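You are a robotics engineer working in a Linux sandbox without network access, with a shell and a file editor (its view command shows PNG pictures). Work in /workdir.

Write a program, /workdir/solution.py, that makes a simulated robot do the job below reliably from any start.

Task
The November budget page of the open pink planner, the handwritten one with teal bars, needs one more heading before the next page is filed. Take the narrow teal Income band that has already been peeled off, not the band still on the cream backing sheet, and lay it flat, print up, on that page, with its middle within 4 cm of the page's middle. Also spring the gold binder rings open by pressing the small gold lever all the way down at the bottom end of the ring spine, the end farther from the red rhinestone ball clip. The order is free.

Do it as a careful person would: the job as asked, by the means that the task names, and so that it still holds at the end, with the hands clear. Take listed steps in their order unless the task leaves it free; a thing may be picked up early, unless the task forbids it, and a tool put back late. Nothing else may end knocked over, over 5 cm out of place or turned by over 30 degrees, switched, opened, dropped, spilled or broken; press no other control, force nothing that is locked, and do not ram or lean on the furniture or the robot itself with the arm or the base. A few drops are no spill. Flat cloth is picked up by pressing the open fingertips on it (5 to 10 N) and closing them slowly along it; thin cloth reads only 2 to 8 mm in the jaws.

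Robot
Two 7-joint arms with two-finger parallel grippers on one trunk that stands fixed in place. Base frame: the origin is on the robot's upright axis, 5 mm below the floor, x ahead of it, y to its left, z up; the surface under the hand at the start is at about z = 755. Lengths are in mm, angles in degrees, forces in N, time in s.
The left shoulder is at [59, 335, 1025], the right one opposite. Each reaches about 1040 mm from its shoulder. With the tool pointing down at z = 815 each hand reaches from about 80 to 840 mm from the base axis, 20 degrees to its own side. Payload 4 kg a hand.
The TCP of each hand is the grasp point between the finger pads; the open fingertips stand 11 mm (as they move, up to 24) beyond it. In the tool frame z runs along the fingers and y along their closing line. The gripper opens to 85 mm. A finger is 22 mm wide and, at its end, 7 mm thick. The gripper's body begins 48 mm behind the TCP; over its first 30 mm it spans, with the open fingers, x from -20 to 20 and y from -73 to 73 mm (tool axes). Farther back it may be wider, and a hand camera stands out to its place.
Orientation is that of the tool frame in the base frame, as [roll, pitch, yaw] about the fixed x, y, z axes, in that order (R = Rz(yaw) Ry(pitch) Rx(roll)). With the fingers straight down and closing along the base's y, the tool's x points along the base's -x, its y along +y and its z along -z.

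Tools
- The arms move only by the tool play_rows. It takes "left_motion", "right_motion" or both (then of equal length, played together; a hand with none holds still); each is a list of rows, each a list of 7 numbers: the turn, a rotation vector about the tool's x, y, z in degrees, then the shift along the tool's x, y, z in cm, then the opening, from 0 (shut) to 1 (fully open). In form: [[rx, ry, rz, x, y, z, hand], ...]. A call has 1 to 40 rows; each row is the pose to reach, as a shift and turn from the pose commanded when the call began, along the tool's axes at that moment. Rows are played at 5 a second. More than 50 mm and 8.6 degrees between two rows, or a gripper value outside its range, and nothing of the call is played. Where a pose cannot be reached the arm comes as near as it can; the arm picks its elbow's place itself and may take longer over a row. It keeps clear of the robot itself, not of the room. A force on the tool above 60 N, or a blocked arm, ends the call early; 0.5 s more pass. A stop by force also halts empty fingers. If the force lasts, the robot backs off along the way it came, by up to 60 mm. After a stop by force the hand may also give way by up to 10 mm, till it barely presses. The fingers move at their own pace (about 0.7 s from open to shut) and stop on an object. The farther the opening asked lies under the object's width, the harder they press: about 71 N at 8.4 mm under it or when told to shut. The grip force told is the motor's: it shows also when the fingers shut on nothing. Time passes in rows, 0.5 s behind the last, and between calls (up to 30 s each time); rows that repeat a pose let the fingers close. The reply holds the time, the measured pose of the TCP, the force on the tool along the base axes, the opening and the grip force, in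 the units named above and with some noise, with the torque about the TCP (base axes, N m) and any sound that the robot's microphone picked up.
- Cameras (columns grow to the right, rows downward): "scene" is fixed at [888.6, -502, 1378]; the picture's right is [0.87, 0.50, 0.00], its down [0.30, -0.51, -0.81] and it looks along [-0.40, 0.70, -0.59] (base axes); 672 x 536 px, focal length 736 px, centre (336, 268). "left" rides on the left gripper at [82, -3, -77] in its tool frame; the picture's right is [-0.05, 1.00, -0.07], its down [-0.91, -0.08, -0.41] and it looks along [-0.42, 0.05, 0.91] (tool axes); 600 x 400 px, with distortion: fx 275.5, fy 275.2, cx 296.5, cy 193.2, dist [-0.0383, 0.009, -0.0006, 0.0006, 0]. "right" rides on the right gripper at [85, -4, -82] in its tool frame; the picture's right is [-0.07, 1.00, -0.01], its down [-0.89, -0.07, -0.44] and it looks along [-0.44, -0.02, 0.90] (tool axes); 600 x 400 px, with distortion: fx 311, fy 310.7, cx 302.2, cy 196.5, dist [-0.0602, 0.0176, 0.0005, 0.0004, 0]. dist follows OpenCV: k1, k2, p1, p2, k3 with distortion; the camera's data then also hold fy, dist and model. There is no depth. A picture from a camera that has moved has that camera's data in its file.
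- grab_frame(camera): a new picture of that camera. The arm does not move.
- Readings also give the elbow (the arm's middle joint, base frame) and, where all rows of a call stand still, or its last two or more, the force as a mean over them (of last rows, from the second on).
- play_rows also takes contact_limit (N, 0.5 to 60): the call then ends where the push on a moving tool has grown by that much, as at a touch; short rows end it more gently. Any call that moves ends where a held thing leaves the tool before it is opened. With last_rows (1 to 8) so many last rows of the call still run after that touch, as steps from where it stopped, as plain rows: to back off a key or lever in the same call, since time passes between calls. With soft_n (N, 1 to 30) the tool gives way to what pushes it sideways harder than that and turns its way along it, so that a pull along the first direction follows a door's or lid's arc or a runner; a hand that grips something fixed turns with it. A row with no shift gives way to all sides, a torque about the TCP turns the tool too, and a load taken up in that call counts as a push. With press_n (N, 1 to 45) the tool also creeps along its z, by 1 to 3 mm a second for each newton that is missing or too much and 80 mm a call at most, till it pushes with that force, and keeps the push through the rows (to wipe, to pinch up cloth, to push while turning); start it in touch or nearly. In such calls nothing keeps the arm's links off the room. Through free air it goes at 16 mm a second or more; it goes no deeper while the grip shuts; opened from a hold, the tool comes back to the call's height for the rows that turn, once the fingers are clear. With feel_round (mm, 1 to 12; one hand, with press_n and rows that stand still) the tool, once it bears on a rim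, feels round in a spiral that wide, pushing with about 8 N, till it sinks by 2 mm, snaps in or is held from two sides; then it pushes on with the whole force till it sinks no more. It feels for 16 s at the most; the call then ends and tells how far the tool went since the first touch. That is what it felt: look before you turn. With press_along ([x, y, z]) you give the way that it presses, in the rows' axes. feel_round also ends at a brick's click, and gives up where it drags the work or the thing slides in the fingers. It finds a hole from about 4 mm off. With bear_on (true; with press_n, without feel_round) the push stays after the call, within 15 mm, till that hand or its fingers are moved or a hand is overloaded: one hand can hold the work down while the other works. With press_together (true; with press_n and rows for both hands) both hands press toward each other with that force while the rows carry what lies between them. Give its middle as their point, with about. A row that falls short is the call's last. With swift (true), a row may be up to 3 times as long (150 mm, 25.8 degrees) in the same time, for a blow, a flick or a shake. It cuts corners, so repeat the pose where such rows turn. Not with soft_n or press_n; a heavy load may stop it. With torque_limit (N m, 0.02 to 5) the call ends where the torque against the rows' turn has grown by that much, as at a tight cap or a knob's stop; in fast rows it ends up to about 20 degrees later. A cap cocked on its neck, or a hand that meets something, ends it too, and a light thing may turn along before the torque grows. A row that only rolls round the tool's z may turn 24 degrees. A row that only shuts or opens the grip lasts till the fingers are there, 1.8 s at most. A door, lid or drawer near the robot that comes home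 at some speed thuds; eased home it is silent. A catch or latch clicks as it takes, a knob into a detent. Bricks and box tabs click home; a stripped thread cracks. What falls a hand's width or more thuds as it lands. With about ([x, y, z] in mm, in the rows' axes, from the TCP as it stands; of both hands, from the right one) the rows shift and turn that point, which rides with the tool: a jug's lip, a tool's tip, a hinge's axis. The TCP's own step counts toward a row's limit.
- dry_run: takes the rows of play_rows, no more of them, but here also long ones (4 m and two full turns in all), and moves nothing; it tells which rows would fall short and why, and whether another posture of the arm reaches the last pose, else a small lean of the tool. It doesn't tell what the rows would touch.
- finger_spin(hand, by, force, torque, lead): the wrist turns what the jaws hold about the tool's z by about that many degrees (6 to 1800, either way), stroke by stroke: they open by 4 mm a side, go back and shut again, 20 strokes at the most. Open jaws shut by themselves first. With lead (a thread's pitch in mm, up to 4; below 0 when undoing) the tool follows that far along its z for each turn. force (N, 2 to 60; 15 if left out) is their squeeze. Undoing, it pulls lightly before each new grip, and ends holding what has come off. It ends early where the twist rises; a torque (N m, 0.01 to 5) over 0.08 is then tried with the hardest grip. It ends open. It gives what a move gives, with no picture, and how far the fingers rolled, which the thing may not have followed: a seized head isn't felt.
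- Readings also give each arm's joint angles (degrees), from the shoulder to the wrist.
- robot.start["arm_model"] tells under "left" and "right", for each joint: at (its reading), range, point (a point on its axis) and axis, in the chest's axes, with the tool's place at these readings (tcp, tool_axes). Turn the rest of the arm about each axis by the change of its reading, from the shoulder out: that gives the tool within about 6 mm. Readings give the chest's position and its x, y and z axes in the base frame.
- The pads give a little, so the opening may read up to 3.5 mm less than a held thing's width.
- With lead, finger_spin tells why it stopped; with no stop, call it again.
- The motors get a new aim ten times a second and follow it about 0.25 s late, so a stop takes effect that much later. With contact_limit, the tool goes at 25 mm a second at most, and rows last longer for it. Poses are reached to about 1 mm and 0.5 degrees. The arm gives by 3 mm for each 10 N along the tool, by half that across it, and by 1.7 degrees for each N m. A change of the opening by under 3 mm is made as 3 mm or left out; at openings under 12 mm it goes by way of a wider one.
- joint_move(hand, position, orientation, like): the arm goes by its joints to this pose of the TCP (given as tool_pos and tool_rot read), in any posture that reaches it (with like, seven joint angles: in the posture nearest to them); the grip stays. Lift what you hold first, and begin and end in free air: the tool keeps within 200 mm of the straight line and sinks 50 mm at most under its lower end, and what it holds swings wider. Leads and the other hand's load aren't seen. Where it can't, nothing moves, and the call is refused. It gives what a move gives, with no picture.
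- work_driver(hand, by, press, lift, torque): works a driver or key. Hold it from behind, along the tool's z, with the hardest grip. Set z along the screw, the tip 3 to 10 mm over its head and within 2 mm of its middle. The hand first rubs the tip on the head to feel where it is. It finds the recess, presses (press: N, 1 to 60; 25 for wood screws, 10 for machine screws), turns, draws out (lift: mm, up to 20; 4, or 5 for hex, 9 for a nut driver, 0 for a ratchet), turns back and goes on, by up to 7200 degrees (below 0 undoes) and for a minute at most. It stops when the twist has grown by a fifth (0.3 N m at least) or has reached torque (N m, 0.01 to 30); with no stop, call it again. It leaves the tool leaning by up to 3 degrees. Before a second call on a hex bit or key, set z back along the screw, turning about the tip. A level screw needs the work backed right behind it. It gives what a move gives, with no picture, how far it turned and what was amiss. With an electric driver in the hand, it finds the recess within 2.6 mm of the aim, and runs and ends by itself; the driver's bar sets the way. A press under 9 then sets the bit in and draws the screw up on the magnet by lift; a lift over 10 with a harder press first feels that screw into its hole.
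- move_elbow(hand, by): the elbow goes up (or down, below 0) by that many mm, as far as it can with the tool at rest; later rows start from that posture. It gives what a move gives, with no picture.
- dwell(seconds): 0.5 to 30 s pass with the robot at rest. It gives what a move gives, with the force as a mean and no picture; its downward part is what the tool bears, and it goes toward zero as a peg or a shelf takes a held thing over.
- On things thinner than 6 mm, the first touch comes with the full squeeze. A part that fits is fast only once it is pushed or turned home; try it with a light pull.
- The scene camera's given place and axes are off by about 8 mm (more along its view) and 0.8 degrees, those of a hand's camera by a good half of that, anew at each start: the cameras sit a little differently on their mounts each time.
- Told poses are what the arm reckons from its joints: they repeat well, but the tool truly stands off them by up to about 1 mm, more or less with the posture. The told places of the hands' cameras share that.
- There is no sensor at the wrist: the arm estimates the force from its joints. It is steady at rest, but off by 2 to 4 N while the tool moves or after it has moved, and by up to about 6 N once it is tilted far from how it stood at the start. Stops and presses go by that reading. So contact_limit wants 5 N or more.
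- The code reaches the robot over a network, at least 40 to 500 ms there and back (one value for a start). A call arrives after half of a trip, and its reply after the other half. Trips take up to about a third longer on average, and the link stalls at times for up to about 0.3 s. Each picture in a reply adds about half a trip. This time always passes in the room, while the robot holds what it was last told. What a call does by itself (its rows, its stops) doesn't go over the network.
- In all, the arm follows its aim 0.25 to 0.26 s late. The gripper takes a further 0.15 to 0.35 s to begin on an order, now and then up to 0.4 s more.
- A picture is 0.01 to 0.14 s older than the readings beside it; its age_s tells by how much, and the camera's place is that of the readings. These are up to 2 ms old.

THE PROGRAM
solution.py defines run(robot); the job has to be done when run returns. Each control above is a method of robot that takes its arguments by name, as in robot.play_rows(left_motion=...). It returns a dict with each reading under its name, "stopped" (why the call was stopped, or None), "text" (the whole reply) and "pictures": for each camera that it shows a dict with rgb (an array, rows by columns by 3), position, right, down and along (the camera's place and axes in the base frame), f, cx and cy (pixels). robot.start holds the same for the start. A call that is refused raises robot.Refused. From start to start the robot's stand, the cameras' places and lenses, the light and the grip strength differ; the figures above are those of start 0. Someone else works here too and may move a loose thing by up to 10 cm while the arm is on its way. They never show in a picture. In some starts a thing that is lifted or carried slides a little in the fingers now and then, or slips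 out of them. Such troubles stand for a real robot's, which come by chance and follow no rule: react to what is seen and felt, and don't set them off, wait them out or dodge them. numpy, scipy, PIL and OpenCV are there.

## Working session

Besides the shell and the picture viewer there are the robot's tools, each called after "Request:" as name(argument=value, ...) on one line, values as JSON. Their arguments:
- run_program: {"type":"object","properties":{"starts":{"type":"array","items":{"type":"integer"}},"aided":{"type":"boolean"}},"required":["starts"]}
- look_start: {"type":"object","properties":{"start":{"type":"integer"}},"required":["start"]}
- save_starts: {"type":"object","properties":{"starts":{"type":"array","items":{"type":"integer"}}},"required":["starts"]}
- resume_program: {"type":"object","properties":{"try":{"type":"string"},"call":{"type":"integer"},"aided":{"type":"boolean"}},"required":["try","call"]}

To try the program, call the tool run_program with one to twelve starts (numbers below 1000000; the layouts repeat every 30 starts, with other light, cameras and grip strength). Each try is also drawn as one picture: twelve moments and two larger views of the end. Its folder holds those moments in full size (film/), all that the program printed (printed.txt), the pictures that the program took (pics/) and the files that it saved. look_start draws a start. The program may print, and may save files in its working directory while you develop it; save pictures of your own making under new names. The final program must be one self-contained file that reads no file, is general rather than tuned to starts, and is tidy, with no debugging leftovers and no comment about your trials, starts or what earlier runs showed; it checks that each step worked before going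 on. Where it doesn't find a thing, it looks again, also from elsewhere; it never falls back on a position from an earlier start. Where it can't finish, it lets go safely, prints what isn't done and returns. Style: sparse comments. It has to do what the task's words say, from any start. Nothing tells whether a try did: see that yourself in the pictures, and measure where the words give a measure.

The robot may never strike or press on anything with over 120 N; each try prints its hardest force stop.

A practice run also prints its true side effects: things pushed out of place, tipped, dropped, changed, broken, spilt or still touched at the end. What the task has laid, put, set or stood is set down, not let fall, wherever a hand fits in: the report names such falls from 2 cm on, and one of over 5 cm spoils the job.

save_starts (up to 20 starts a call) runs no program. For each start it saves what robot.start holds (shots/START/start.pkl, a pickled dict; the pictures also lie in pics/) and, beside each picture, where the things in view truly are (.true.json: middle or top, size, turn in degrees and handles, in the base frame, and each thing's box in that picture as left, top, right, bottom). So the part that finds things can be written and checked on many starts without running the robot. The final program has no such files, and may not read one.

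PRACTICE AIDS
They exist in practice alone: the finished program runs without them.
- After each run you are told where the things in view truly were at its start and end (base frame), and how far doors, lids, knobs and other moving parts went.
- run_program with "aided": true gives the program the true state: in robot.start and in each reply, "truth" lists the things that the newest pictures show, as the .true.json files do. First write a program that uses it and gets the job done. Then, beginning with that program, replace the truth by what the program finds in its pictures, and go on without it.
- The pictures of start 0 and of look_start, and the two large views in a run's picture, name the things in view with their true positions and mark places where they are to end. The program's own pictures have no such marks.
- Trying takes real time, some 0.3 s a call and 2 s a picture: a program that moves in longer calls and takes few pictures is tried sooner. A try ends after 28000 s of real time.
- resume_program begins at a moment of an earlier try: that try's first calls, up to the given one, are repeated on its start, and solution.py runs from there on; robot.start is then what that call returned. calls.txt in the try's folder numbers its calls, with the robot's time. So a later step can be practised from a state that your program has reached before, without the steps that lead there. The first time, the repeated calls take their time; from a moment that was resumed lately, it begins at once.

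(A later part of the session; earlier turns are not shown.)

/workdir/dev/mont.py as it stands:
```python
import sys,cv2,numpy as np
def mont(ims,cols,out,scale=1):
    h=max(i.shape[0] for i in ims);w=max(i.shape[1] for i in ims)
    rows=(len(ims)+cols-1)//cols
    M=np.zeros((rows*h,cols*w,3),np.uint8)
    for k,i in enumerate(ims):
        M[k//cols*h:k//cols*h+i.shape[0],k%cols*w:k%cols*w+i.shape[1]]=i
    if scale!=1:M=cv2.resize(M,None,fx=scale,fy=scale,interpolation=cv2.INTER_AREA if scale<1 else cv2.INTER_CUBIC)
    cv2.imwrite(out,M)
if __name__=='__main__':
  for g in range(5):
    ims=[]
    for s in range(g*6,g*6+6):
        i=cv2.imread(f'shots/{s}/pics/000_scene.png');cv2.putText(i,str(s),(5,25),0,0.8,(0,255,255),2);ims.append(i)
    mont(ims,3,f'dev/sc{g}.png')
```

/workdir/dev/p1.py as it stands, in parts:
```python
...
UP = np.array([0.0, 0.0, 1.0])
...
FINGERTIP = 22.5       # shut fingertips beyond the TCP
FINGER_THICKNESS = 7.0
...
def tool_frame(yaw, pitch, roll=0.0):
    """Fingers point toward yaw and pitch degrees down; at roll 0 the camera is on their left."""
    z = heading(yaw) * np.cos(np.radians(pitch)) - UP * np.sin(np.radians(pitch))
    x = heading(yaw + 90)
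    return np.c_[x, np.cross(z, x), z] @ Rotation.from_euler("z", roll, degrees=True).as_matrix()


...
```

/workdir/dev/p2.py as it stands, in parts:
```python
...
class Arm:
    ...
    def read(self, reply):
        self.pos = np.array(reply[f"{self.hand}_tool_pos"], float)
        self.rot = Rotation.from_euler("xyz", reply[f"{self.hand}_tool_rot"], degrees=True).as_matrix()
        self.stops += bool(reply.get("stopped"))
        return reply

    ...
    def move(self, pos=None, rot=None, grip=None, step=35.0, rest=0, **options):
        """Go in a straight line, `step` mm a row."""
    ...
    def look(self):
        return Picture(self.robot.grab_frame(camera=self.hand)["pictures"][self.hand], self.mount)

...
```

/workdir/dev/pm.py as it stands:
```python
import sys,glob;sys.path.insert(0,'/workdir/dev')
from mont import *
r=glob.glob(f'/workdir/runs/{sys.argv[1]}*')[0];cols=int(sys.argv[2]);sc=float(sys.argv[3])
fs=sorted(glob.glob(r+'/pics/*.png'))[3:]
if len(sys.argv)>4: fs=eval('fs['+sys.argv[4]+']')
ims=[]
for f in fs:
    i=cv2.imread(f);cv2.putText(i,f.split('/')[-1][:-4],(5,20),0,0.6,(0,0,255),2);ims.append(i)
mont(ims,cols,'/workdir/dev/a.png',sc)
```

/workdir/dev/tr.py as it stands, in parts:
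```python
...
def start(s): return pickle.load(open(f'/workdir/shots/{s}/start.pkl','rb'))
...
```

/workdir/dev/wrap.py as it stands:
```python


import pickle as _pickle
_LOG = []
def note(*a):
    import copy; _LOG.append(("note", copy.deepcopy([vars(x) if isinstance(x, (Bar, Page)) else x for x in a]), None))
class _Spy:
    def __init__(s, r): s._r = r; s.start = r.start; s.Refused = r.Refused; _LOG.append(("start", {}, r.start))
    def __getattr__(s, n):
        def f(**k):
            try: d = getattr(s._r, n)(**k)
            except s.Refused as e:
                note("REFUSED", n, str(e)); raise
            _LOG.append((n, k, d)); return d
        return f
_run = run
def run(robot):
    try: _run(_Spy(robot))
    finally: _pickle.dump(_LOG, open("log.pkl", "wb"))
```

View /workdir/dev/a.png

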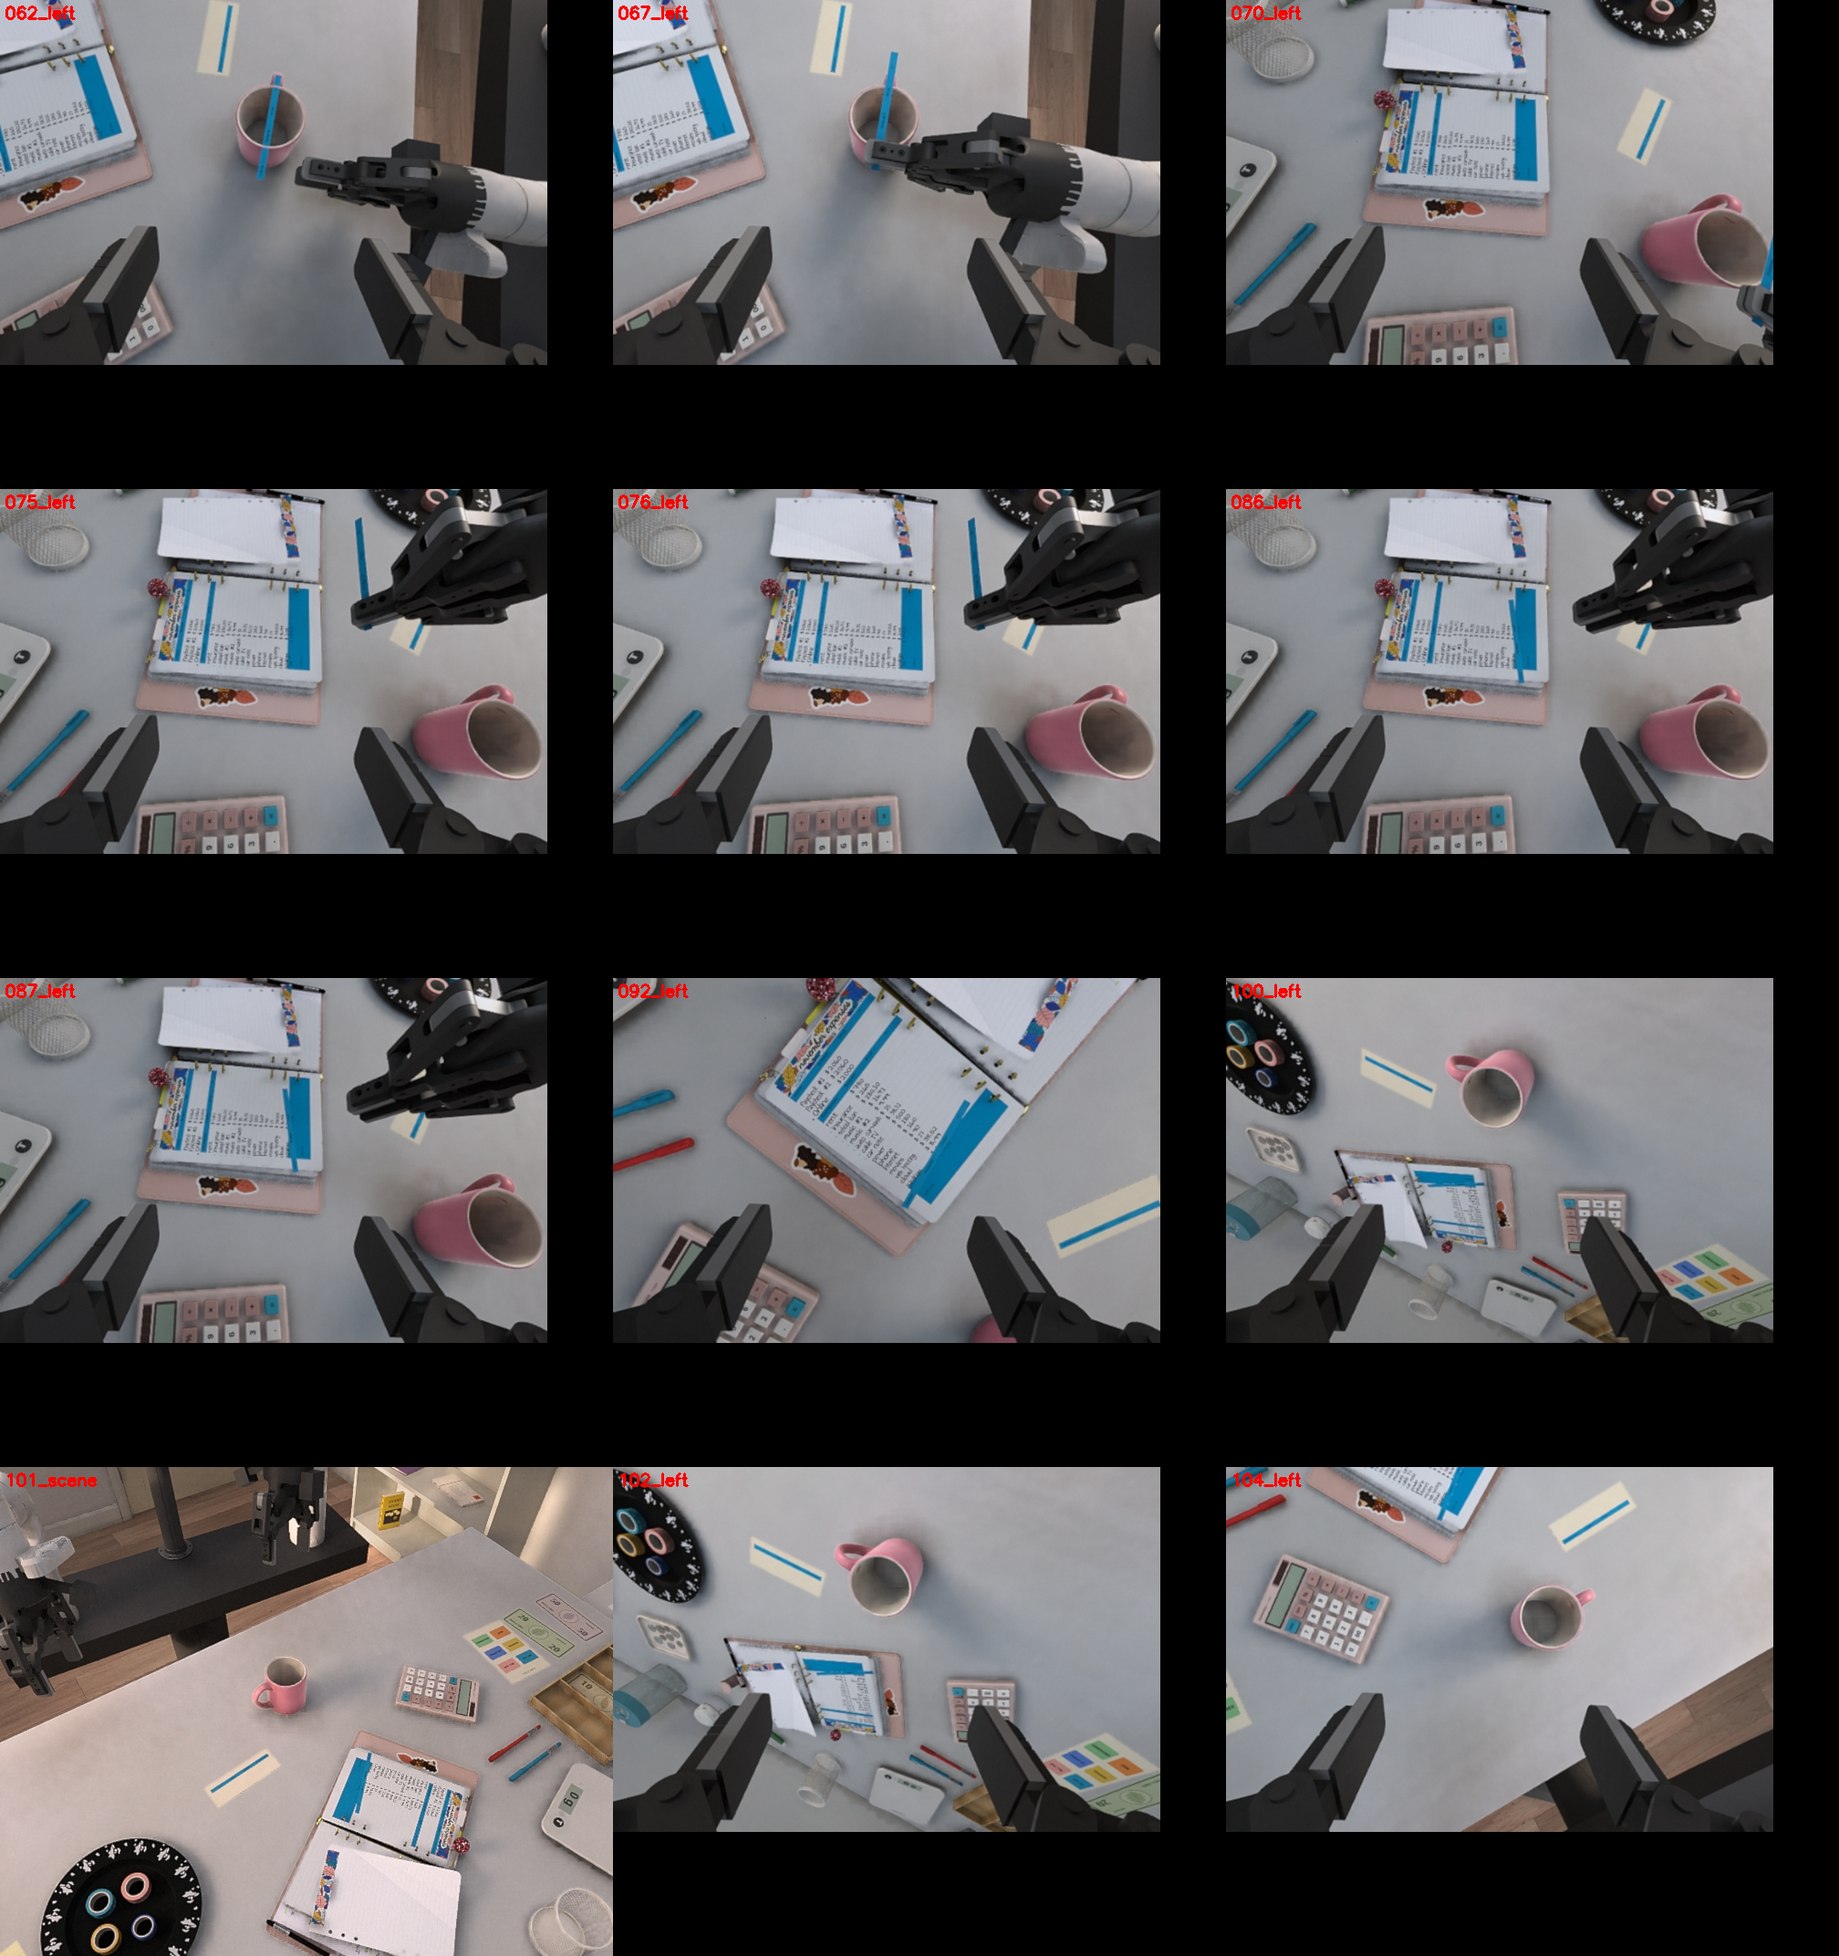

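```bash
cd /workdir && cp solution.py dev/final_v1.py && cat dev/p1.py dev/p2.py dev/wrap.py > solution.py && cat dev/show.py && cat dev/inject.py && cat dev/t6.py
```

```text
import sys,glob,pickle,numpy as np
np.set_printoptions(precision=1,suppress=True,linewidth=250)
def F(x):
    if isinstance(x,dict):return '{'+' '.join(F(v) for v in x.values())+'}'
    if isinstance(x,np.ndarray):return '['+' '.join(f'{v:.1f}' for v in x.ravel())+']'
    if isinstance(x,float):return f'{x:.2f}'
    return str(x)
def extra(d):return [l for l in d['text'].split('\n') if not l.startswith(('left_','right_','clock','chest','taken','left joints','right joints'))]
if __name__=='__main__':
  for r in sorted(glob.glob(f'/workdir/runs/{sys.argv[1]}')):
    print('==',r);v=len(sys.argv)>2;i=0
    for n,k,d in pickle.load(open(r+'/log.pkl','rb')):
        if n=='note':
            if k[0]=='tri':k=['tri',k[-1]]
            print('  #',*map(F,k));continue
        if n=='start':continue
        i+=1
        if 'clock' not in d:continue
        h=k.get('hand') or ('left' if 'left_motion' in k else 'right')
        if v or extra(d):print(i,n[:5],h[0],d['clock'],np.rint(d[h+'_tool_pos']).astype(int),np.rint(d[h+'_joint angles']).astype(int),*[e.replace('the force on the tool changed by as much as was asked','CONTACT').split('; the commanded pose')[0][:170] for e in extra(d)])

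# ---- dev only: exercise the fallback paths, chosen by where the page truly is
_run2 = run
def run(robot):
    global see_held, band_hints, page_hints
    top=[t for t in robot.start["truth"] if t["name"]=="header band sticker" and t["centre"][2]>800]
    x=top[0]["centre"][0] if top else 0
    mode={455:"blind",466:"push",483:"abort",472:"miss"}.get(int(x),"none")
    print("mode",mode,x)
    n={"held":0,"ph":0,"bh":0,"mb":0}
    if mode=="blind":
        sh,bh,ph=see_held,band_hints,page_hints
        def see_held(*a):
            n["held"]+=1; return None if n["held"] in (1,2,3,5,6) else sh(*a)
        def band_hints(p):
            n["bh"]+=1; r=bh(p); note("bh",r); return [] if n["bh"]<6 else r
        def page_hints(p):
            n["ph"]+=1; r=ph(p); note("ph",r); return [] if n["ph"]<6 else r
    if mode in("push","miss"):
        mb=Job.measure_band
        def measure_band(self,near):
            r=mb(self,near); n["mb"]+=1
            if n["mb"]==1 and mode=="push":
                band,room=r
                arm, rot = self.left, tool_frame(yaw_of(-band.axis), 90)
                touch = band.ends()[1] - 5 * UP + FINGER_THICKNESS * band.axis + FINGERTIP * UP
                arm.reach(touch + 8 * band.axis + 45 * UP, rot, grip=0.0)
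                arm.move(touch + 8 * band.axis, rot, step=5)
                arm.move(touch - (room-3) * band.axis, rot, step=2)
                arm.move(touch, rot);arm.move(touch+150*UP, rot)
                r=mb(self,near)
            return r
        Job.measure_band=measure_band
    if mode=="miss":
        lf=Job.lift
        def lift(self,pinch):
            if n["mb"]==1: pinch.pos=pinch.pos+35*pinch.rot[:,0]; self.right.move(pinch.pos-50*pinch.rot[:,2]); pinch.ends=pinch.ends-[35,0,0]
            return lf(self,pinch)
        Job.lift=lift
    if mode=="abort":
        def lay_band(self): raise Trouble("injected")
        Job.lay_band=lay_band
    _run2(robot)
from u import *
from show import extra
for r in sorted(glob.glob(f'/workdir/runs/{sys.argv[1]}')):
    L=pickle.load(open(r+'/log.pkl','rb'));N=lambda w:[k for n,k,d in L if n=='note' and k[0]==w]
    ex=[e[:90] for n,k,d in L if n not in('note','start') and 'clock' in d for e in extra(d) if 'changed by as much' not in e and 'heard: click' not in e]
    f=lambda h:'None' if h is None else F(h[1][[0,2]])
    print(r.split('/')[-1],'arch',*[f'{k[1]:.2f}/{k[2]:.2f}' for k in N('arches')],'room',*[f'{k[6]:.0f}' for k in N('band')],'held',*[f(k[2]) for k in N('held')],'dn',*[F(k[1][2]) for k in N('down')],'laid',*[k[1] and F(k[1]['length']) for k in N('laid')],ex,N('refused'),open(r+'/printed.txt').read().count('Done'))
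```

Request:
run_program(starts=[678021], aided=true)

```text
start 678021: the program ran to its end; ended at 94 s after 58 calls; force stops 0; side effects: none; picture: runs/015_start678021/film.png
truly, at the start (base frame, mm): header band sticker middle [533.0, 23.0, 844.0], turned -85.0 degrees; november page face top [828.0, 69.0, 770.0], turned -54.0 degrees; near ring lever middle [789.0, -63.0, 766.0], turned to 0.0 degrees (shut 0.0, open 27.0); zero key middle [602.0, 267.0, 769.0], slid to -0.0 (shut 0.0, open 2.0); double zero key middle [619.0, 250.0, 769.0], slid to -0.0 (shut 0.0, open 2.0); one key middle [618.0, 282.0, 769.0], slid to -0.0 (shut 0.0, open 2.0); point key middle [635.0, 233.0, 769.0], slid to -0.0 (shut 0.0, open 2.0); two key middle [634.0, 265.0, 769.0], slid to -0.0 (shut 0.0, open 2.0); equals key middle [651.0, 216.0, 769.0], slid to -0.0 (shut 0.0, open 2.0); four key middle [633.0, 297.0, 769.0], slid to -0.0 (shut 0.0, open 2.0); three key middle [650.0, 248.0, 769.0], slid to -0.0 (shut 0.0, open 2.0); five key middle [650.0, 280.0, 769.0], slid to -0.0 (shut 0.0, open 2.0); plus key middle [667.0, 231.0, 769.0], slid to -0.0 (shut 0.0, open 2.0); six key middle [666.0, 263.0, 769.0], slid to -0.0 (shut 0.0, open 2.0); seven key middle [649.0, 312.0, 769.0], slid to -0.0 (shut 0.0, open 2.0); eight key middle [665.0, 295.0, 769.0], slid to -0.0 (shut 0.0, open 2.0)
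truly, at the end (base frame, mm): header band sticker middle [830.0, 70.0, 770.0], turned -56.0 degrees; november page face top [828.0, 69.0, 770.0], turned -54.0 degrees; near ring lever middle [788.0, -63.0, 761.0], turned to 27.0 degrees (shut 0.0, open 27.0); zero key middle [602.0, 267.0, 769.0], slid to -0.0 (shut 0.0, open 2.0); one key middle [618.0, 282.0, 769.0], slid to -0.0 (shut 0.0, open 2.0); four key middle [633.0, 297.0, 769.0], slid to -0.0 (shut 0.0, open 2.0); double zero key middle [619.0, 250.0, 769.0], slid to -0.0 (shut 0.0, open 2.0); seven key middle [649.0, 312.0, 769.0], slid to -0.0 (shut 0.0, open 2.0); two key middle [634.0, 265.0, 769.0], slid to -0.0 (shut 0.0, open 2.0); five key middle [650.0, 280.0, 769.0], slid to -0.0 (shut 0.0, open 2.0); clear key middle [665.0, 327.0, 769.0], slid to -0.0 (shut 0.0, open 2.0); eight key middle [665.0, 295.0, 769.0], slid to -0.0 (shut 0.0, open 2.0); point key middle [635.0, 233.0, 769.0], slid to -0.0 (shut 0.0, open 2.0); three key middle [650.0, 248.0, 769.0], slid to -0.0 (shut 0.0, open 2.0); six key middle [666.0, 263.0, 769.0], slid to -0.0 (shut 0.0, open 2.0); off key middle [681.0, 310.0, 769.0], slid to -0.0 (shut 0.0, open 2.0)
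truly, parts that move: near ring lever turns from 0 (shut) to 27 (open) degrees: 0 at the start, 0 to 27 on the way, 27 at the end; zero key slides from 0 (shut) to 2 (open) mm: -0 at the start, -0 to -0 on the way, -0 at the end; double zero key slides from 0 (shut) to 2 (open) mm: -0 at the start, -0 to -0 on the way, -0 at the end; one key slides from 0 (shut) to 2 (open) mm: -0 at the start, -0 to -0 on the way, -0 at the end; point key slides from 0 (shut) to 2 (open) mm: -0 at the start, -0 to -0 on the way, -0 at the end; two key slides from 0 (shut) to 2 (open) mm: -0 at the start, -0 to -0 on the way, -0 at the end; equals key slides from 0 (shut) to 2 (open) mm: -0 at the start, -0 to -0 on the way, -0 at the end; four key slides from 0 (shut) to 2 (open) mm: -0 at the start, -0 to -0 on the way, -0 at the end
Done: opening the rings
Done: laying the band on the page
Done: clearing the hands
```

```bash
cd /workdir && cat > solution.py <<'E'
def run(robot):
    print(robot.start["text"]); print("STOPPED:", robot.start["stopped"]); print([k for k in robot.start])
    robot.grab_frame(camera="left"); robot.grab_frame(camera="right"); robot.grab_frame(camera="scene")
E
```

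```text
(no output)
```

Request:
resume_program(try="014_start678021", call=62)

```text
start 678021: the program ran to its end; ended at 106 s after 3 calls; force stops 0; side effects: header band was dropped, not set down; picture: runs/016_start678021/film.png
truly, at the start (base frame, mm): header band sticker middle [533.0, 23.0, 844.0], turned -85.0 degrees; november page face top [828.0, 69.0, 770.0], turned -54.0 degrees; near ring lever middle [789.0, -63.0, 766.0], turned to 0.0 degrees (shut 0.0, open 27.0); zero key middle [602.0, 267.0, 769.0], slid to -0.0 (shut 0.0, open 2.0); double zero key middle [619.0, 250.0, 769.0], slid to -0.0 (shut 0.0, open 2.0); one key middle [618.0, 282.0, 769.0], slid to -0.0 (shut 0.0, open 2.0); point key middle [635.0, 233.0, 769.0], slid to -0.0 (shut 0.0, open 2.0); two key middle [634.0, 265.0, 769.0], slid to -0.0 (shut 0.0, open 2.0); equals key middle [651.0, 216.0, 769.0], slid to -0.0 (shut 0.0, open 2.0); four key middle [633.0, 297.0, 769.0], slid to -0.0 (shut 0.0, open 2.0); three key middle [650.0, 248.0, 769.0], slid to -0.0 (shut 0.0, open 2.0); five key middle [650.0, 280.0, 769.0], slid to -0.0 (shut 0.0, open 2.0); plus key middle [667.0, 231.0, 769.0], slid to -0.0 (shut 0.0, open 2.0); six key middle [666.0, 263.0, 769.0], slid to -0.0 (shut 0.0, open 2.0); seven key middle [649.0, 312.0, 769.0], slid to -0.0 (shut 0.0, open 2.0); eight key middle [665.0, 295.0, 769.0], slid to -0.0 (shut 0.0, open 2.0)
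truly, at the end (base frame, mm): header band sticker middle [768.0, 40.0, 770.0], turned -44.0 degrees; november page face top [828.0, 69.0, 770.0], turned -54.0 degrees; near ring lever middle [788.0, -63.0, 761.0], turned to 27.0 degrees (shut 0.0, open 27.0); november budget page edge middle [807.0, 90.0, 769.0], turned to 0.0 degrees (shut -50.0, open 50.0); october budget page edge middle [807.0, 90.0, 769.0], turned to -0.1 degrees (shut -50.0, open 50.0); filed pages middle [827.0, 72.0, 763.0], turned to -0.2 degrees (shut 0.0, open 178.0); planner front cover middle [810.0, 97.0, 756.0], turned to -0.0 degrees (shut 90.0, open 0.0); oak leaf sticker middle [781.0, 155.0, 758.0], turned -54.0 degrees; november budget page middle [853.0, 31.0, 770.0], turned to -0.4 degrees (shut 0.0, open 180.0); binder rings middle [868.0, 14.0, 769.0], turned to 30.0 degrees (shut 0.0, open 30.0); planner spine middle [876.0, 5.0, 758.0], turned to -0.0 degrees (shut 0.0, open 90.0); ring halves middle [885.0, -9.0, 769.0], turned to 30.0 degrees (shut 0.0, open 30.0); charm paper clip middle [876.0, 172.0, 768.0], turned -85.0 degrees; lined page middle [899.0, -29.0, 770.0], turned to -0.4 degrees (shut 0.0, open 180.0); equals key middle [651.0, 216.0, 769.0], slid to -0.0 (shut 0.0, open 2.0); plus key middle [667.0, 231.0, 769.0], slid to -0.0 (shut 0.0, open 2.0)
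truly, parts that move: near ring lever turns from 0 (shut) to 27 (open) degrees: 0 at the start, 0 to 27 on the way, 27 at the end; zero key slides from 0 (shut) to 2 (open) mm: -0 at the start, -0 to -0 on the way, -0 at the end; double zero key slides from 0 (shut) to 2 (open) mm: -0 at the start, -0 to -0 on the way, -0 at the end; one key slides from 0 (shut) to 2 (open) mm: -0 at the start, -0 to -0 on the way, -0 at the end; point key slides from 0 (shut) to 2 (open) mm: -0 at the start, -0 to -0 on the way, -0 at the end; two key slides from 0 (shut) to 2 (open) mm: -0 at the start, -0 to -0 on the way, -0 at the end; equals key slides from 0 (shut) to 2 (open) mm: -0 at the start, -0 to -0 on the way, -0 at the end; four key slides from 0 (shut) to 2 (open) mm: -0 at the start, -0 to -0 on the way, -0 at the end
clock: 106.0
left_tool_pos: [709.5, 186.7, 983.1]
left_tool_rot: [-179.8, -44.8, -51.9]
left_contact_force: [-1.6, -0.8, 2.2]
left_wrist_torque: [0.29, -0.05, 0.16]
left_grip_width: 85.3
left_grasp_force: 0.1
left_joint angles: [-27.7, 43.6, -43.9, 84.4, -10.6, 31.2, 60.2]
left_elbow: [311.0, 470.1, 1333.0]
right_tool_pos: [746.8, 64.8, 865.4]
right_tool_rot: [142.1, 0.1, 128.1]
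right_contact_force: [0.1, 0.3, -0.3]
right_wrist_torque: [-0.13, 0.06, 0.04]
right_grip_width: 0.0
right_grasp_force: 49.7
right_joint angles: [34.7, 53.7, 15.3, 68.9, 136.9, -25.8, -47.6]
right_elbow: [342.9, -141.2, 1271.9]
right joints allow a turn about the tool's z of: [140.0, -250.0]
chest position: [0.1, -0.0, 1024.9]
chest axes: [[1.0, 0.0, 0.0], [0.0, 1.0, 0.0], [0.0, 0.0, 1.0]]
stopped in row 4 (right hand): the held thing left the tool; the commanded pose is now the measured one
STOPPED: stopped in row 4 (right hand): the held thing left the tool; the commanded pose is now the measured one
['stopped', 'text', 'clock', 'left_tool_pos', 'left_tool_rot', 'left_contact_force', 'left_wrist_torque', 'left_grip_width', 'left_grasp_force', 'left_joint angles', 'left_elbow', 'right_tool_pos', 'right_tool_rot', 'right_contact_force', 'right_wrist_torque', 'right_grip_width', 'right_grasp_force', 'right_joint angles', 'right_elbow', "right joints allow a turn about the tool's z of", 'chest position', 'chest axes', 'stopped in row 4 (right hand)', 'pictures', 'arm_model']
```

```bash
cd /workdir && cat > dev/x1.py <<'E'

def T(d,name):
    return next((t for t in d["truth"] if t["name"]==name and (name!="header band sticker" or True)),None)
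def run(robot):
    class A(Arm):
        def __init__(s,robot,hand):
            s.robot,s.hand=robot,hand; s.mount=np.zeros(6); s.stops=0; s.read(robot.start); s.grip=min(robot.start[f"{hand}_grip_width"]/85,1)
    arm=A(robot,"right"); left=A(robot,"left")
    d=robot.grab_frame(camera="left")
    print([t for t in d["truth"] if "band" in t["name"]])
    c=np.array([768.,40,770]); goal=np.array([828.,69,770])
    rot=tool_frame(46,75)
    tip=np.array([0,-FINGER_THICKNESS,FINGERTIP])
    if (rot@[0,1,0])[2]<0: tip[1]*=-1
    print(tip,rot)
    arm.move(c-rot@tip+30*UP,rot,grip=0)
    arm.move(c-rot@tip+8*UP,rot,step=8)
    d=arm.move(c-rot@tip-8*UP,rot,step=0.8,contact_limit=5); print(d["stopped"],arm.pos+arm.rot@tip,d["right_contact_force"])
    left.look()
    d=arm.move(press_n=3,press_along=(arm.rot.T@-UP).tolist(),rest=5); print(d["stopped"],arm.pos+arm.rot@tip,d["right_contact_force"])
    d=arm.move(arm.pos+goal-c,step=3,press_n=3,press_along=(arm.rot.T@-UP).tolist()); print(d["text"],arm.pos+arm.rot@tip)
    left.look()
    arm.move(arm.pos+15*UP,step=5)
    arm.move(arm.pos+[-60,-60,120])
    d=robot.grab_frame(camera="left")
    print([t for t in d["truth"] if "band" in t["name"] or "face" in t["name"]])
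E
cat dev/final_v1.py dev/x1.py > solution.py; python3 dev/pm.py 014_start678021 3 1.0 '5:14'
```

```text
(no output)
```

Request:
resume_program(try="014_start678021", call=62, aided=true)

```text
start 678021: the program ran to its end; ended at 120 s after 11 calls; force stops 0; side effects: header band was dropped, not set down; picture: runs/017_start678021/film.png
truly, at the start (base frame, mm): header band sticker middle [533.0, 23.0, 844.0], turned -85.0 degrees; november page face top [828.0, 69.0, 770.0], turned -54.0 degrees; near ring lever middle [789.0, -63.0, 766.0], turned to 0.0 degrees (shut 0.0, open 27.0); zero key middle [602.0, 267.0, 769.0], slid to -0.0 (shut 0.0, open 2.0); double zero key middle [619.0, 250.0, 769.0], slid to -0.0 (shut 0.0, open 2.0); one key middle [618.0, 282.0, 769.0], slid to -0.0 (shut 0.0, open 2.0); point key middle [635.0, 233.0, 769.0], slid to -0.0 (shut 0.0, open 2.0); two key middle [634.0, 265.0, 769.0], slid to -0.0 (shut 0.0, open 2.0); equals key middle [651.0, 216.0, 769.0], slid to -0.0 (shut 0.0, open 2.0); four key middle [633.0, 297.0, 769.0], slid to -0.0 (shut 0.0, open 2.0); three key middle [650.0, 248.0, 769.0], slid to -0.0 (shut 0.0, open 2.0); five key middle [650.0, 280.0, 769.0], slid to -0.0 (shut 0.0, open 2.0); plus key middle [667.0, 231.0, 769.0], slid to -0.0 (shut 0.0, open 2.0); six key middle [666.0, 263.0, 769.0], slid to -0.0 (shut 0.0, open 2.0); seven key middle [649.0, 312.0, 769.0], slid to -0.0 (shut 0.0, open 2.0); eight key middle [665.0, 295.0, 769.0], slid to -0.0 (shut 0.0, open 2.0)
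truly, at the end (base frame, mm): header band sticker middle [768.0, 40.0, 770.0], turned -44.0 degrees; november page face top [828.0, 69.0, 770.0], turned -54.0 degrees; near ring lever middle [788.0, -63.0, 761.0], turned to 27.0 degrees (shut 0.0, open 27.0); november budget page edge middle [807.0, 90.0, 769.0], turned to 0.0 degrees (shut -50.0, open 50.0); october budget page edge middle [807.0, 90.0, 769.0], turned to -0.1 degrees (shut -50.0, open 50.0); november budget page middle [853.0, 31.0, 770.0], turned to -0.4 degrees (shut 0.0, open 180.0); filed pages middle [827.0, 72.0, 763.0], turned to -0.2 degrees (shut 0.0, open 178.0); binder rings middle [868.0, 14.0, 769.0], turned to 30.0 degrees (shut 0.0, open 30.0); header backing sheet middle [648.0, -138.0, 755.0], turned -81.0 degrees; plus key middle [667.0, 231.0, 769.0], slid to -0.0 (shut 0.0, open 2.0); leaf sticker strip middle [861.0, -83.0, 771.0], turned -44.0 degrees; equals key middle [651.0, 216.0, 769.0], slid to -0.0 (shut 0.0, open 2.0); minus key middle [682.0, 246.0, 769.0], slid to -0.0 (shut 0.0, open 2.0); planner front cover middle [810.0, 97.0, 756.0], turned to -0.0 degrees (shut 90.0, open 0.0); header band sticker middle [638.0, -139.0, 755.0], turned -81.0 degrees; times key middle [698.0, 261.0, 769.0], slid to -0.0 (shut 0.0, open 2.0)
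truly, parts that move: near ring lever turns from 0 (shut) to 27 (open) degrees: 0 at the start, 0 to 27 on the way, 27 at the end; zero key slides from 0 (shut) to 2 (open) mm: -0 at the start, -0 to -0 on the way, -0 at the end; double zero key slides from 0 (shut) to 2 (open) mm: -0 at the start, -0 to -0 on the way, -0 at the end; one key slides from 0 (shut) to 2 (open) mm: -0 at the start, -0 to -0 on the way, -0 at the end; point key slides from 0 (shut) to 2 (open) mm: -0 at the start, -0 to -0 on the way, -0 at the end; two key slides from 0 (shut) to 2 (open) mm: -0 at the start, -0 to -0 on the way, -0 at the end; equals key slides from 0 (shut) to 2 (open) mm: -0 at the start, -0 to -0 on the way, -0 at the end; four key slides from 0 (shut) to 2 (open) mm: -0 at the start, -0 to -0 on the way, -0 at the end
[{'name': 'header band sticker', 'centre': [768.0, 40.0, 770.0], 'size': [124.0, 8.0, 0.0], 'yaw': -44.0, 'tilt': 0, 'foot_top_z': [769.0, 770.0]}]
[ 0.  -7.  22.5] [[-0.7193398   0.67098846  0.17979082]
 [ 0.69465837  0.69482889  0.18617884]
 [ 0.          0.25881905 -0.96592583]]
stopped in row 17 (right hand): the force on the tool changed by as much as was asked; the commanded pose now lies on the row's line, as far along as the tool got [768.58039345  40.69450834 769.95497145] [-0.1, 0.9, 1.6]
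None [768.60883929  39.82416736 769.95337011] [0.0, 0.8, 2.8]
clock: 116.3
left_tool_pos: [709.4, 186.6, 983.1]
left_tool_rot: [-179.9, -44.8, -51.9]
left_contact_force: [-1.0, -1.3, 1.4]
left_wrist_torque: [0.28, -0.02, 0.14]
left_grip_width: 85.3
left_grasp_force: 0.1
left_joint angles: [-27.7, 43.6, -43.9, 84.4, -10.6, 31.2, 60.2]
left_elbow: [310.8, 470.0, 1332.0]
right_tool_pos: [776.7, 43.2, 793.2]
right_tool_rot: [164.9, 0.0, 135.9]
right_contact_force: [-1.2, -0.9, 4.3]
right_wrist_torque: [-0.07, -0.25, -0.02]
right_grip_width: 0.0
right_grasp_force: 50.4
right_joint angles: [26.2, 83.2, 28.7, 2.8, 145.9, -80.2, -68.7]
right_elbow: [438.1, -150.9, 1070.9]
right hand out of reach, approached as far as the arm can: row 3 (row 3: joint 4 at its end (1 is at the shoulder); short by 0.0 mm and 0.0 degrees)
right joints allow a turn about the tool's z of: [100.0, -240.0]
chest position: [0.0, -0.0, 1024.9]
chest axes: [[1.0, 0.0, 0.0001], [0.0, 1.0, 0.0], [-0.0001, 0.0, 1.0]] [776.07579617  42.55587161 769.65333424]
[{'name': 'header band sticker', 'centre': [768.0, 40.0, 770.0], 'size': [124.0, 8.0, 0.0], 'yaw': -44.0, 'tilt': 0, 'foot_top_z': [769.0, 770.0]}, {'name': 'november page face', 'top': [828.0, 69.0, 770.0], 'size': [132.0, 200.0], 'yaw': -54.0}, {'name': 'header band sticker', 'centre': [638.0, -139.0, 755.0], 'size': [124.0, 8.0, 0.0], 'yaw': -81.0, 'tilt': 0, 'foot_top_z': [755.0, 755.0]}]
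```

View /workdir/dev/a.png

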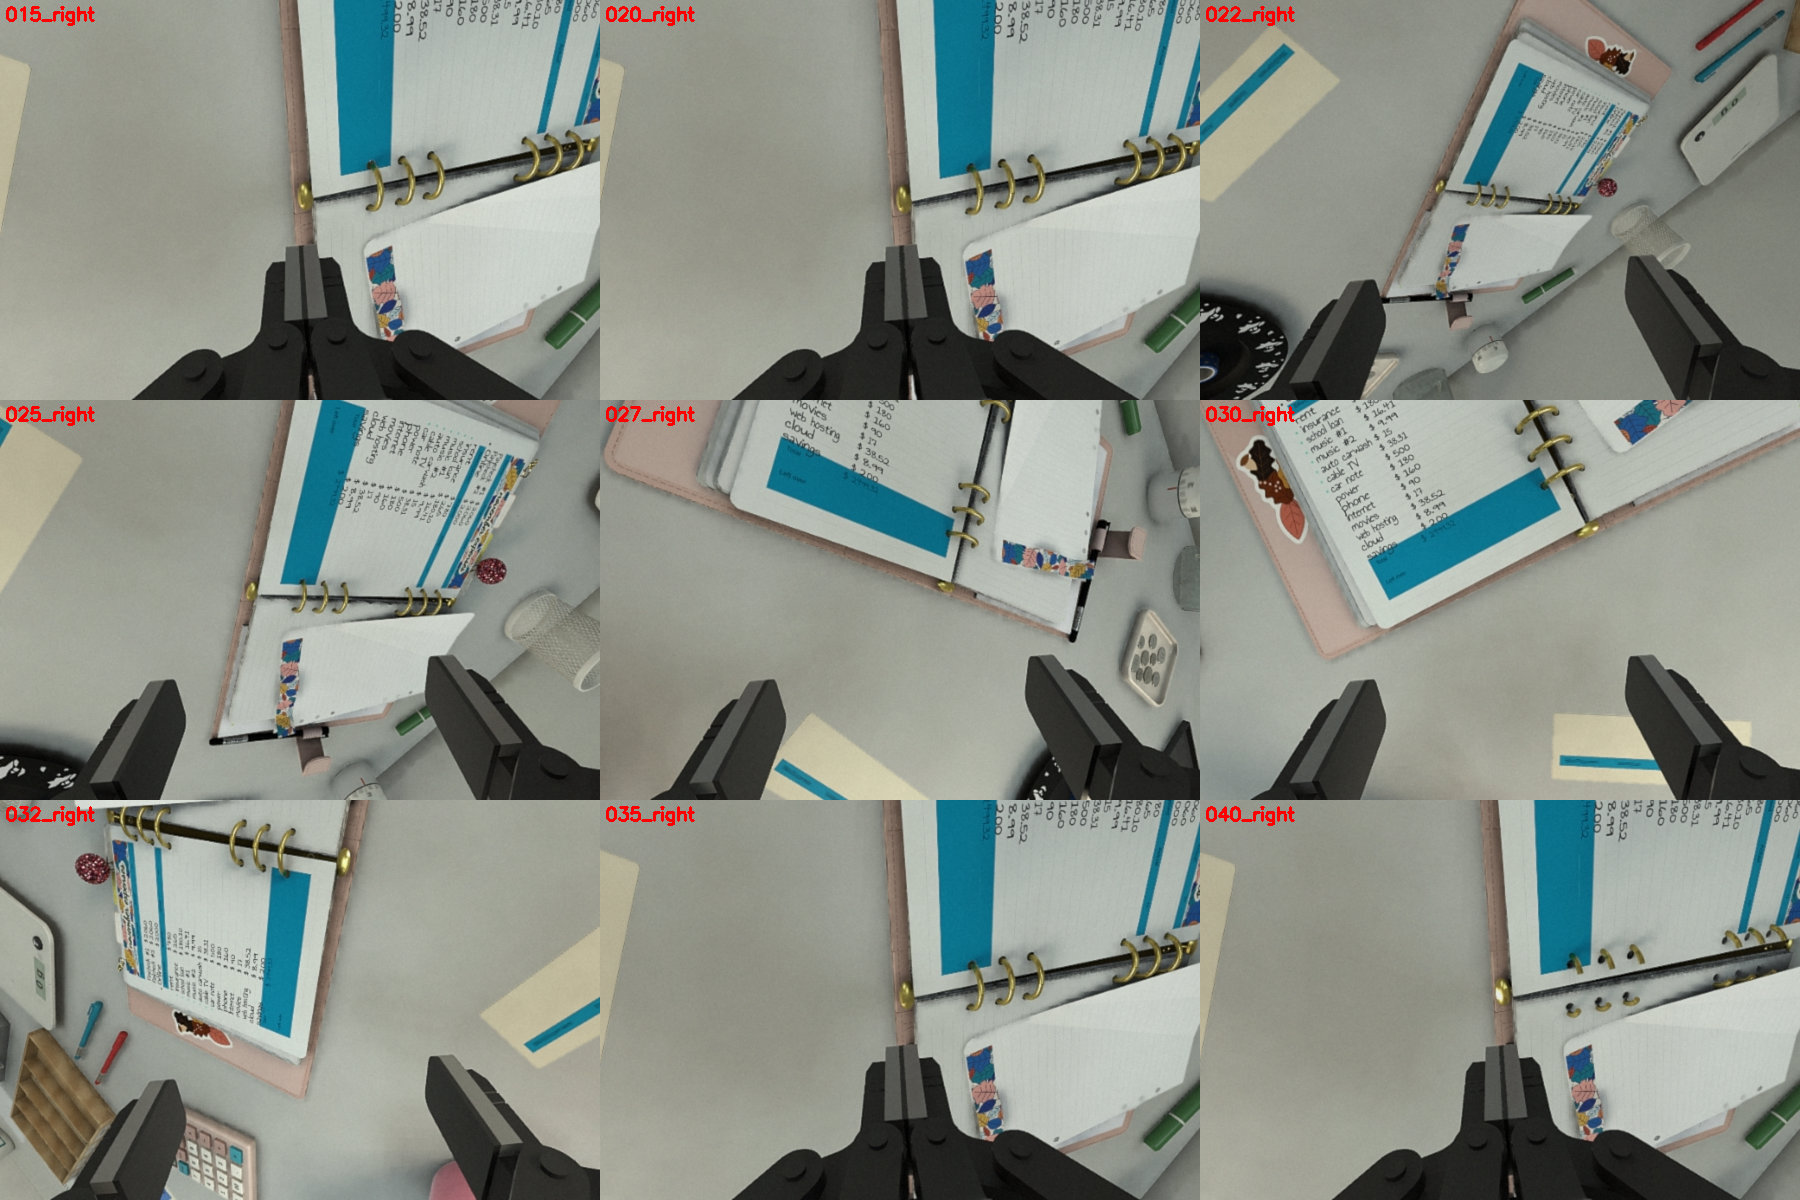

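```bash
cd /workdir && cat > dev/x1.py <<'E'

np.set_printoptions(precision=1,suppress=True)
def B(d): return [(t["centre"],t["yaw"],t["tilt"]) for t in d["truth"] if "band" in t["name"]]+[(t["top"],t["yaw"]) for t in d["truth"] if "face" in t["name"]]
def run(robot):
    class A(Arm):
        def __init__(s,robot,hand):
            s.robot,s.hand=robot,hand; s.mount=np.zeros(6); s.stops=0; s.read(robot.start); s.grip=min(robot.start[f"{hand}_grip_width"]/85,1)
    right=A(robot,"right"); arm=A(robot,"left")
    right.move(np.array([560,-300,1000.]),tool_frame(0,70))
    c=np.array([768.,40,770]); goal=np.array([828.,69,770])
    rot=tool_frame(-44,88,90)
    tip=np.array([0,0,FINGERTIP])
    F="left_contact_force"
    arm.move(c-rot@tip+30*UP,rot,grip=0)
    arm.move(c-rot@tip+8*UP,rot,step=8)
    d=arm.move(c-rot@tip-8*UP,rot,step=0.8,contact_limit=5); print(d["stopped"],arm.pos+arm.rot@tip,d[F])
    d=arm.move(press_n=3,press_along=(arm.rot.T@-UP).tolist(),rest=5); print(d["stopped"],arm.pos+arm.rot@tip,d[F])
    for k in range(3):
        d=arm.move(arm.pos+(goal-c)/3,step=3,press_n=3,press_along=(arm.rot.T@-UP).tolist()); print([l for l in d["text"].split("\n") if "reach" in l],arm.pos+arm.rot@tip,d[F])
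        print(B(robot.grab_frame(camera="left")))
    arm.move(arm.pos+[-3,0,15],step=5)
    arm.move(arm.pos+[-100,60,120])
    print(B(robot.grab_frame(camera="left")))
E
cat dev/final_v1.py dev/x1.py > solution.py
```

```text
(no output)
```

Request:
resume_program(try="014_start678021", call=62, aided=true)

```text
start 678021: the program ran to its end; ended at 127 s after 14 calls; force stops 0; side effects: header band was dropped, not set down; picture: runs/018_start678021/film.png
truly, at the start (base frame, mm): header band sticker middle [533.0, 23.0, 844.0], turned -85.0 degrees; november page face top [828.0, 69.0, 770.0], turned -54.0 degrees; near ring lever middle [789.0, -63.0, 766.0], turned to 0.0 degrees (shut 0.0, open 27.0); zero key middle [602.0, 267.0, 769.0], slid to -0.0 (shut 0.0, open 2.0); double zero key middle [619.0, 250.0, 769.0], slid to -0.0 (shut 0.0, open 2.0); one key middle [618.0, 282.0, 769.0], slid to -0.0 (shut 0.0, open 2.0); point key middle [635.0, 233.0, 769.0], slid to -0.0 (shut 0.0, open 2.0); two key middle [634.0, 265.0, 769.0], slid to -0.0 (shut 0.0, open 2.0); equals key middle [651.0, 216.0, 769.0], slid to -0.0 (shut 0.0, open 2.0); four key middle [633.0, 297.0, 769.0], slid to -0.0 (shut 0.0, open 2.0); three key middle [650.0, 248.0, 769.0], slid to -0.0 (shut 0.0, open 2.0); five key middle [650.0, 280.0, 769.0], slid to -0.0 (shut 0.0, open 2.0); plus key middle [667.0, 231.0, 769.0], slid to -0.0 (shut 0.0, open 2.0); six key middle [666.0, 263.0, 769.0], slid to -0.0 (shut 0.0, open 2.0); seven key middle [649.0, 312.0, 769.0], slid to -0.0 (shut 0.0, open 2.0); eight key middle [665.0, 295.0, 769.0], slid to -0.0 (shut 0.0, open 2.0)
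truly, at the end (base frame, mm): header band sticker middle [768.0, 40.0, 770.0], turned -44.0 degrees; november page face top [828.0, 69.0, 770.0], turned -54.0 degrees; near ring lever middle [788.0, -63.0, 761.0], turned to 27.0 degrees (shut 0.0, open 27.0); equals key middle [651.0, 216.0, 769.0], slid to -0.0 (shut 0.0, open 2.0); plus key middle [667.0, 231.0, 769.0], slid to -0.0 (shut 0.0, open 2.0); point key middle [635.0, 233.0, 769.0], slid to -0.0 (shut 0.0, open 2.0); minus key middle [682.0, 246.0, 769.0], slid to -0.0 (shut 0.0, open 2.0); three key middle [650.0, 248.0, 769.0], slid to -0.0 (shut 0.0, open 2.0); oak leaf sticker middle [781.0, 155.0, 758.0], turned -54.0 degrees; double zero key middle [619.0, 250.0, 769.0], slid to -0.0 (shut 0.0, open 2.0); mug middle [536.0, -5.0, 799.0], turned -85.0 degrees; november budget page edge middle [807.0, 90.0, 769.0], turned to 0.0 degrees (shut -50.0, open 50.0); october budget page edge middle [807.0, 90.0, 769.0], turned to -0.1 degrees (shut -50.0, open 50.0); six key middle [666.0, 263.0, 769.0], slid to -0.0 (shut 0.0, open 2.0); times key middle [698.0, 261.0, 769.0], slid to -0.0 (shut 0.0, open 2.0); two key middle [634.0, 265.0, 769.0], slid to -0.0 (shut 0.0, open 2.0)
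truly, parts that move: near ring lever turns from 0 (shut) to 27 (open) degrees: 0 at the start, 0 to 27 on the way, 27 at the end; zero key slides from 0 (shut) to 2 (open) mm: -0 at the start, -0 to -0 on the way, -0 at the end; double zero key slides from 0 (shut) to 2 (open) mm: -0 at the start, -0 to -0 on the way, -0 at the end; one key slides from 0 (shut) to 2 (open) mm: -0 at the start, -0 to -0 on the way, -0 at the end; point key slides from 0 (shut) to 2 (open) mm: -0 at the start, -0 to -0 on the way, -0 at the end; two key slides from 0 (shut) to 2 (open) mm: -0 at the start, -0 to -0 on the way, -0 at the end; equals key slides from 0 (shut) to 2 (open) mm: -0 at the start, -0 to -0 on the way, -0 at the end; four key slides from 0 (shut) to 2 (open) mm: -0 at the start, -0 to -0 on the way, -0 at the end
None [760.8  47.6 793. ] [1.2, 0.1, -0.5]
None [760.9  47.4 784. ] [0.7, -0.5, 0.5]
['left hand out of reach, approached as far as the arm can: row 3 (row 3: joint 4 at its end (1 is at the shoulder); short by 1.0 mm and 0.0 degrees)'] [764.9  50.6 780.9] [0.0, -0.3, 0.3]
[([768.0, 40.0, 770.0], -44.0, 0), ([828.0, 69.0, 770.0], -54.0)]
['left hand out of reach, approached as far as the arm can: row 1 (row 1: joint 4 at its end (1 is at the shoulder); short by 2.0 mm and 0.0 degrees)'] [765.4  51.9 780.6] [1.6, 0.6, -0.8]
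[([768.0, 40.0, 770.0], -44.0, 0), ([828.0, 69.0, 770.0], -54.0)]
['left hand out of reach, approached as far as the arm can: row 2 (row 2: joint 4 at its end (1 is at the shoulder); short by 1.0 mm and 0.0 degrees)'] [765.7  52.6 776.6] [-0.9, -1.5, -2.0]
[([768.0, 40.0, 770.0], -44.0, 0), ([828.0, 69.0, 770.0], -54.0)]
[([768.0, 40.0, 770.0], -44.0, 0), ([828.0, 69.0, 770.0], -54.0)]
```

```bash
cd /workdir && cat > dev/x1.py <<'E'

np.set_printoptions(precision=1,suppress=True)
def B(d): return [(t["centre"],t["yaw"],t["tilt"]) for t in d["truth"] if "band" in t["name"]]+[(t["top"],t["yaw"]) for t in d["truth"] if "face" in t["name"]]
def run(robot):
    class A(Arm):
        def __init__(s,robot,hand):
            s.robot,s.hand=robot,hand; s.mount=np.zeros(6); s.stops=0; s.read(robot.start); s.grip=min(robot.start[f"{hand}_grip_width"]/85,1)
    arm=A(robot,"right")
    c=np.array([768.,40,770]); goal=np.array([828.,69,770])
    rot=tool_frame(46,58)
    tip=np.array([0,-6,FINGERTIP])
    F="right_contact_force"
    arm.move(c-rot@tip+30*UP,rot,grip=0)
    arm.move(c-rot@tip+8*UP,rot,step=8)
    d=arm.move(c-rot@tip-8*UP,rot,step=0.8,contact_limit=5); print(d["stopped"],arm.pos+arm.rot@tip,d[F])
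    d=arm.move(press_n=3,press_along=(arm.rot.T@-UP).tolist(),rest=5); print(d["stopped"],arm.pos+arm.rot@tip,d[F])
    print(B(robot.grab_frame(camera="right")))
    for k in range(3):
        d=arm.move(arm.pos+(goal-c)/3,step=3,press_n=3,press_along=(arm.rot.T@-UP).tolist()); print([l for l in d["text"].split("\n") if "reach" in l],arm.pos+arm.rot@tip,d[F])
        print(B(robot.grab_frame(camera="right")))
    arm.move(arm.pos+[-3,0,15],step=5)
    arm.move(arm.pos+[-60,-60,120])
    print(B(robot.grab_frame(camera="left")))
E
cat dev/final_v1.py dev/x1.py > solution.py
```

```text
(no output)
```

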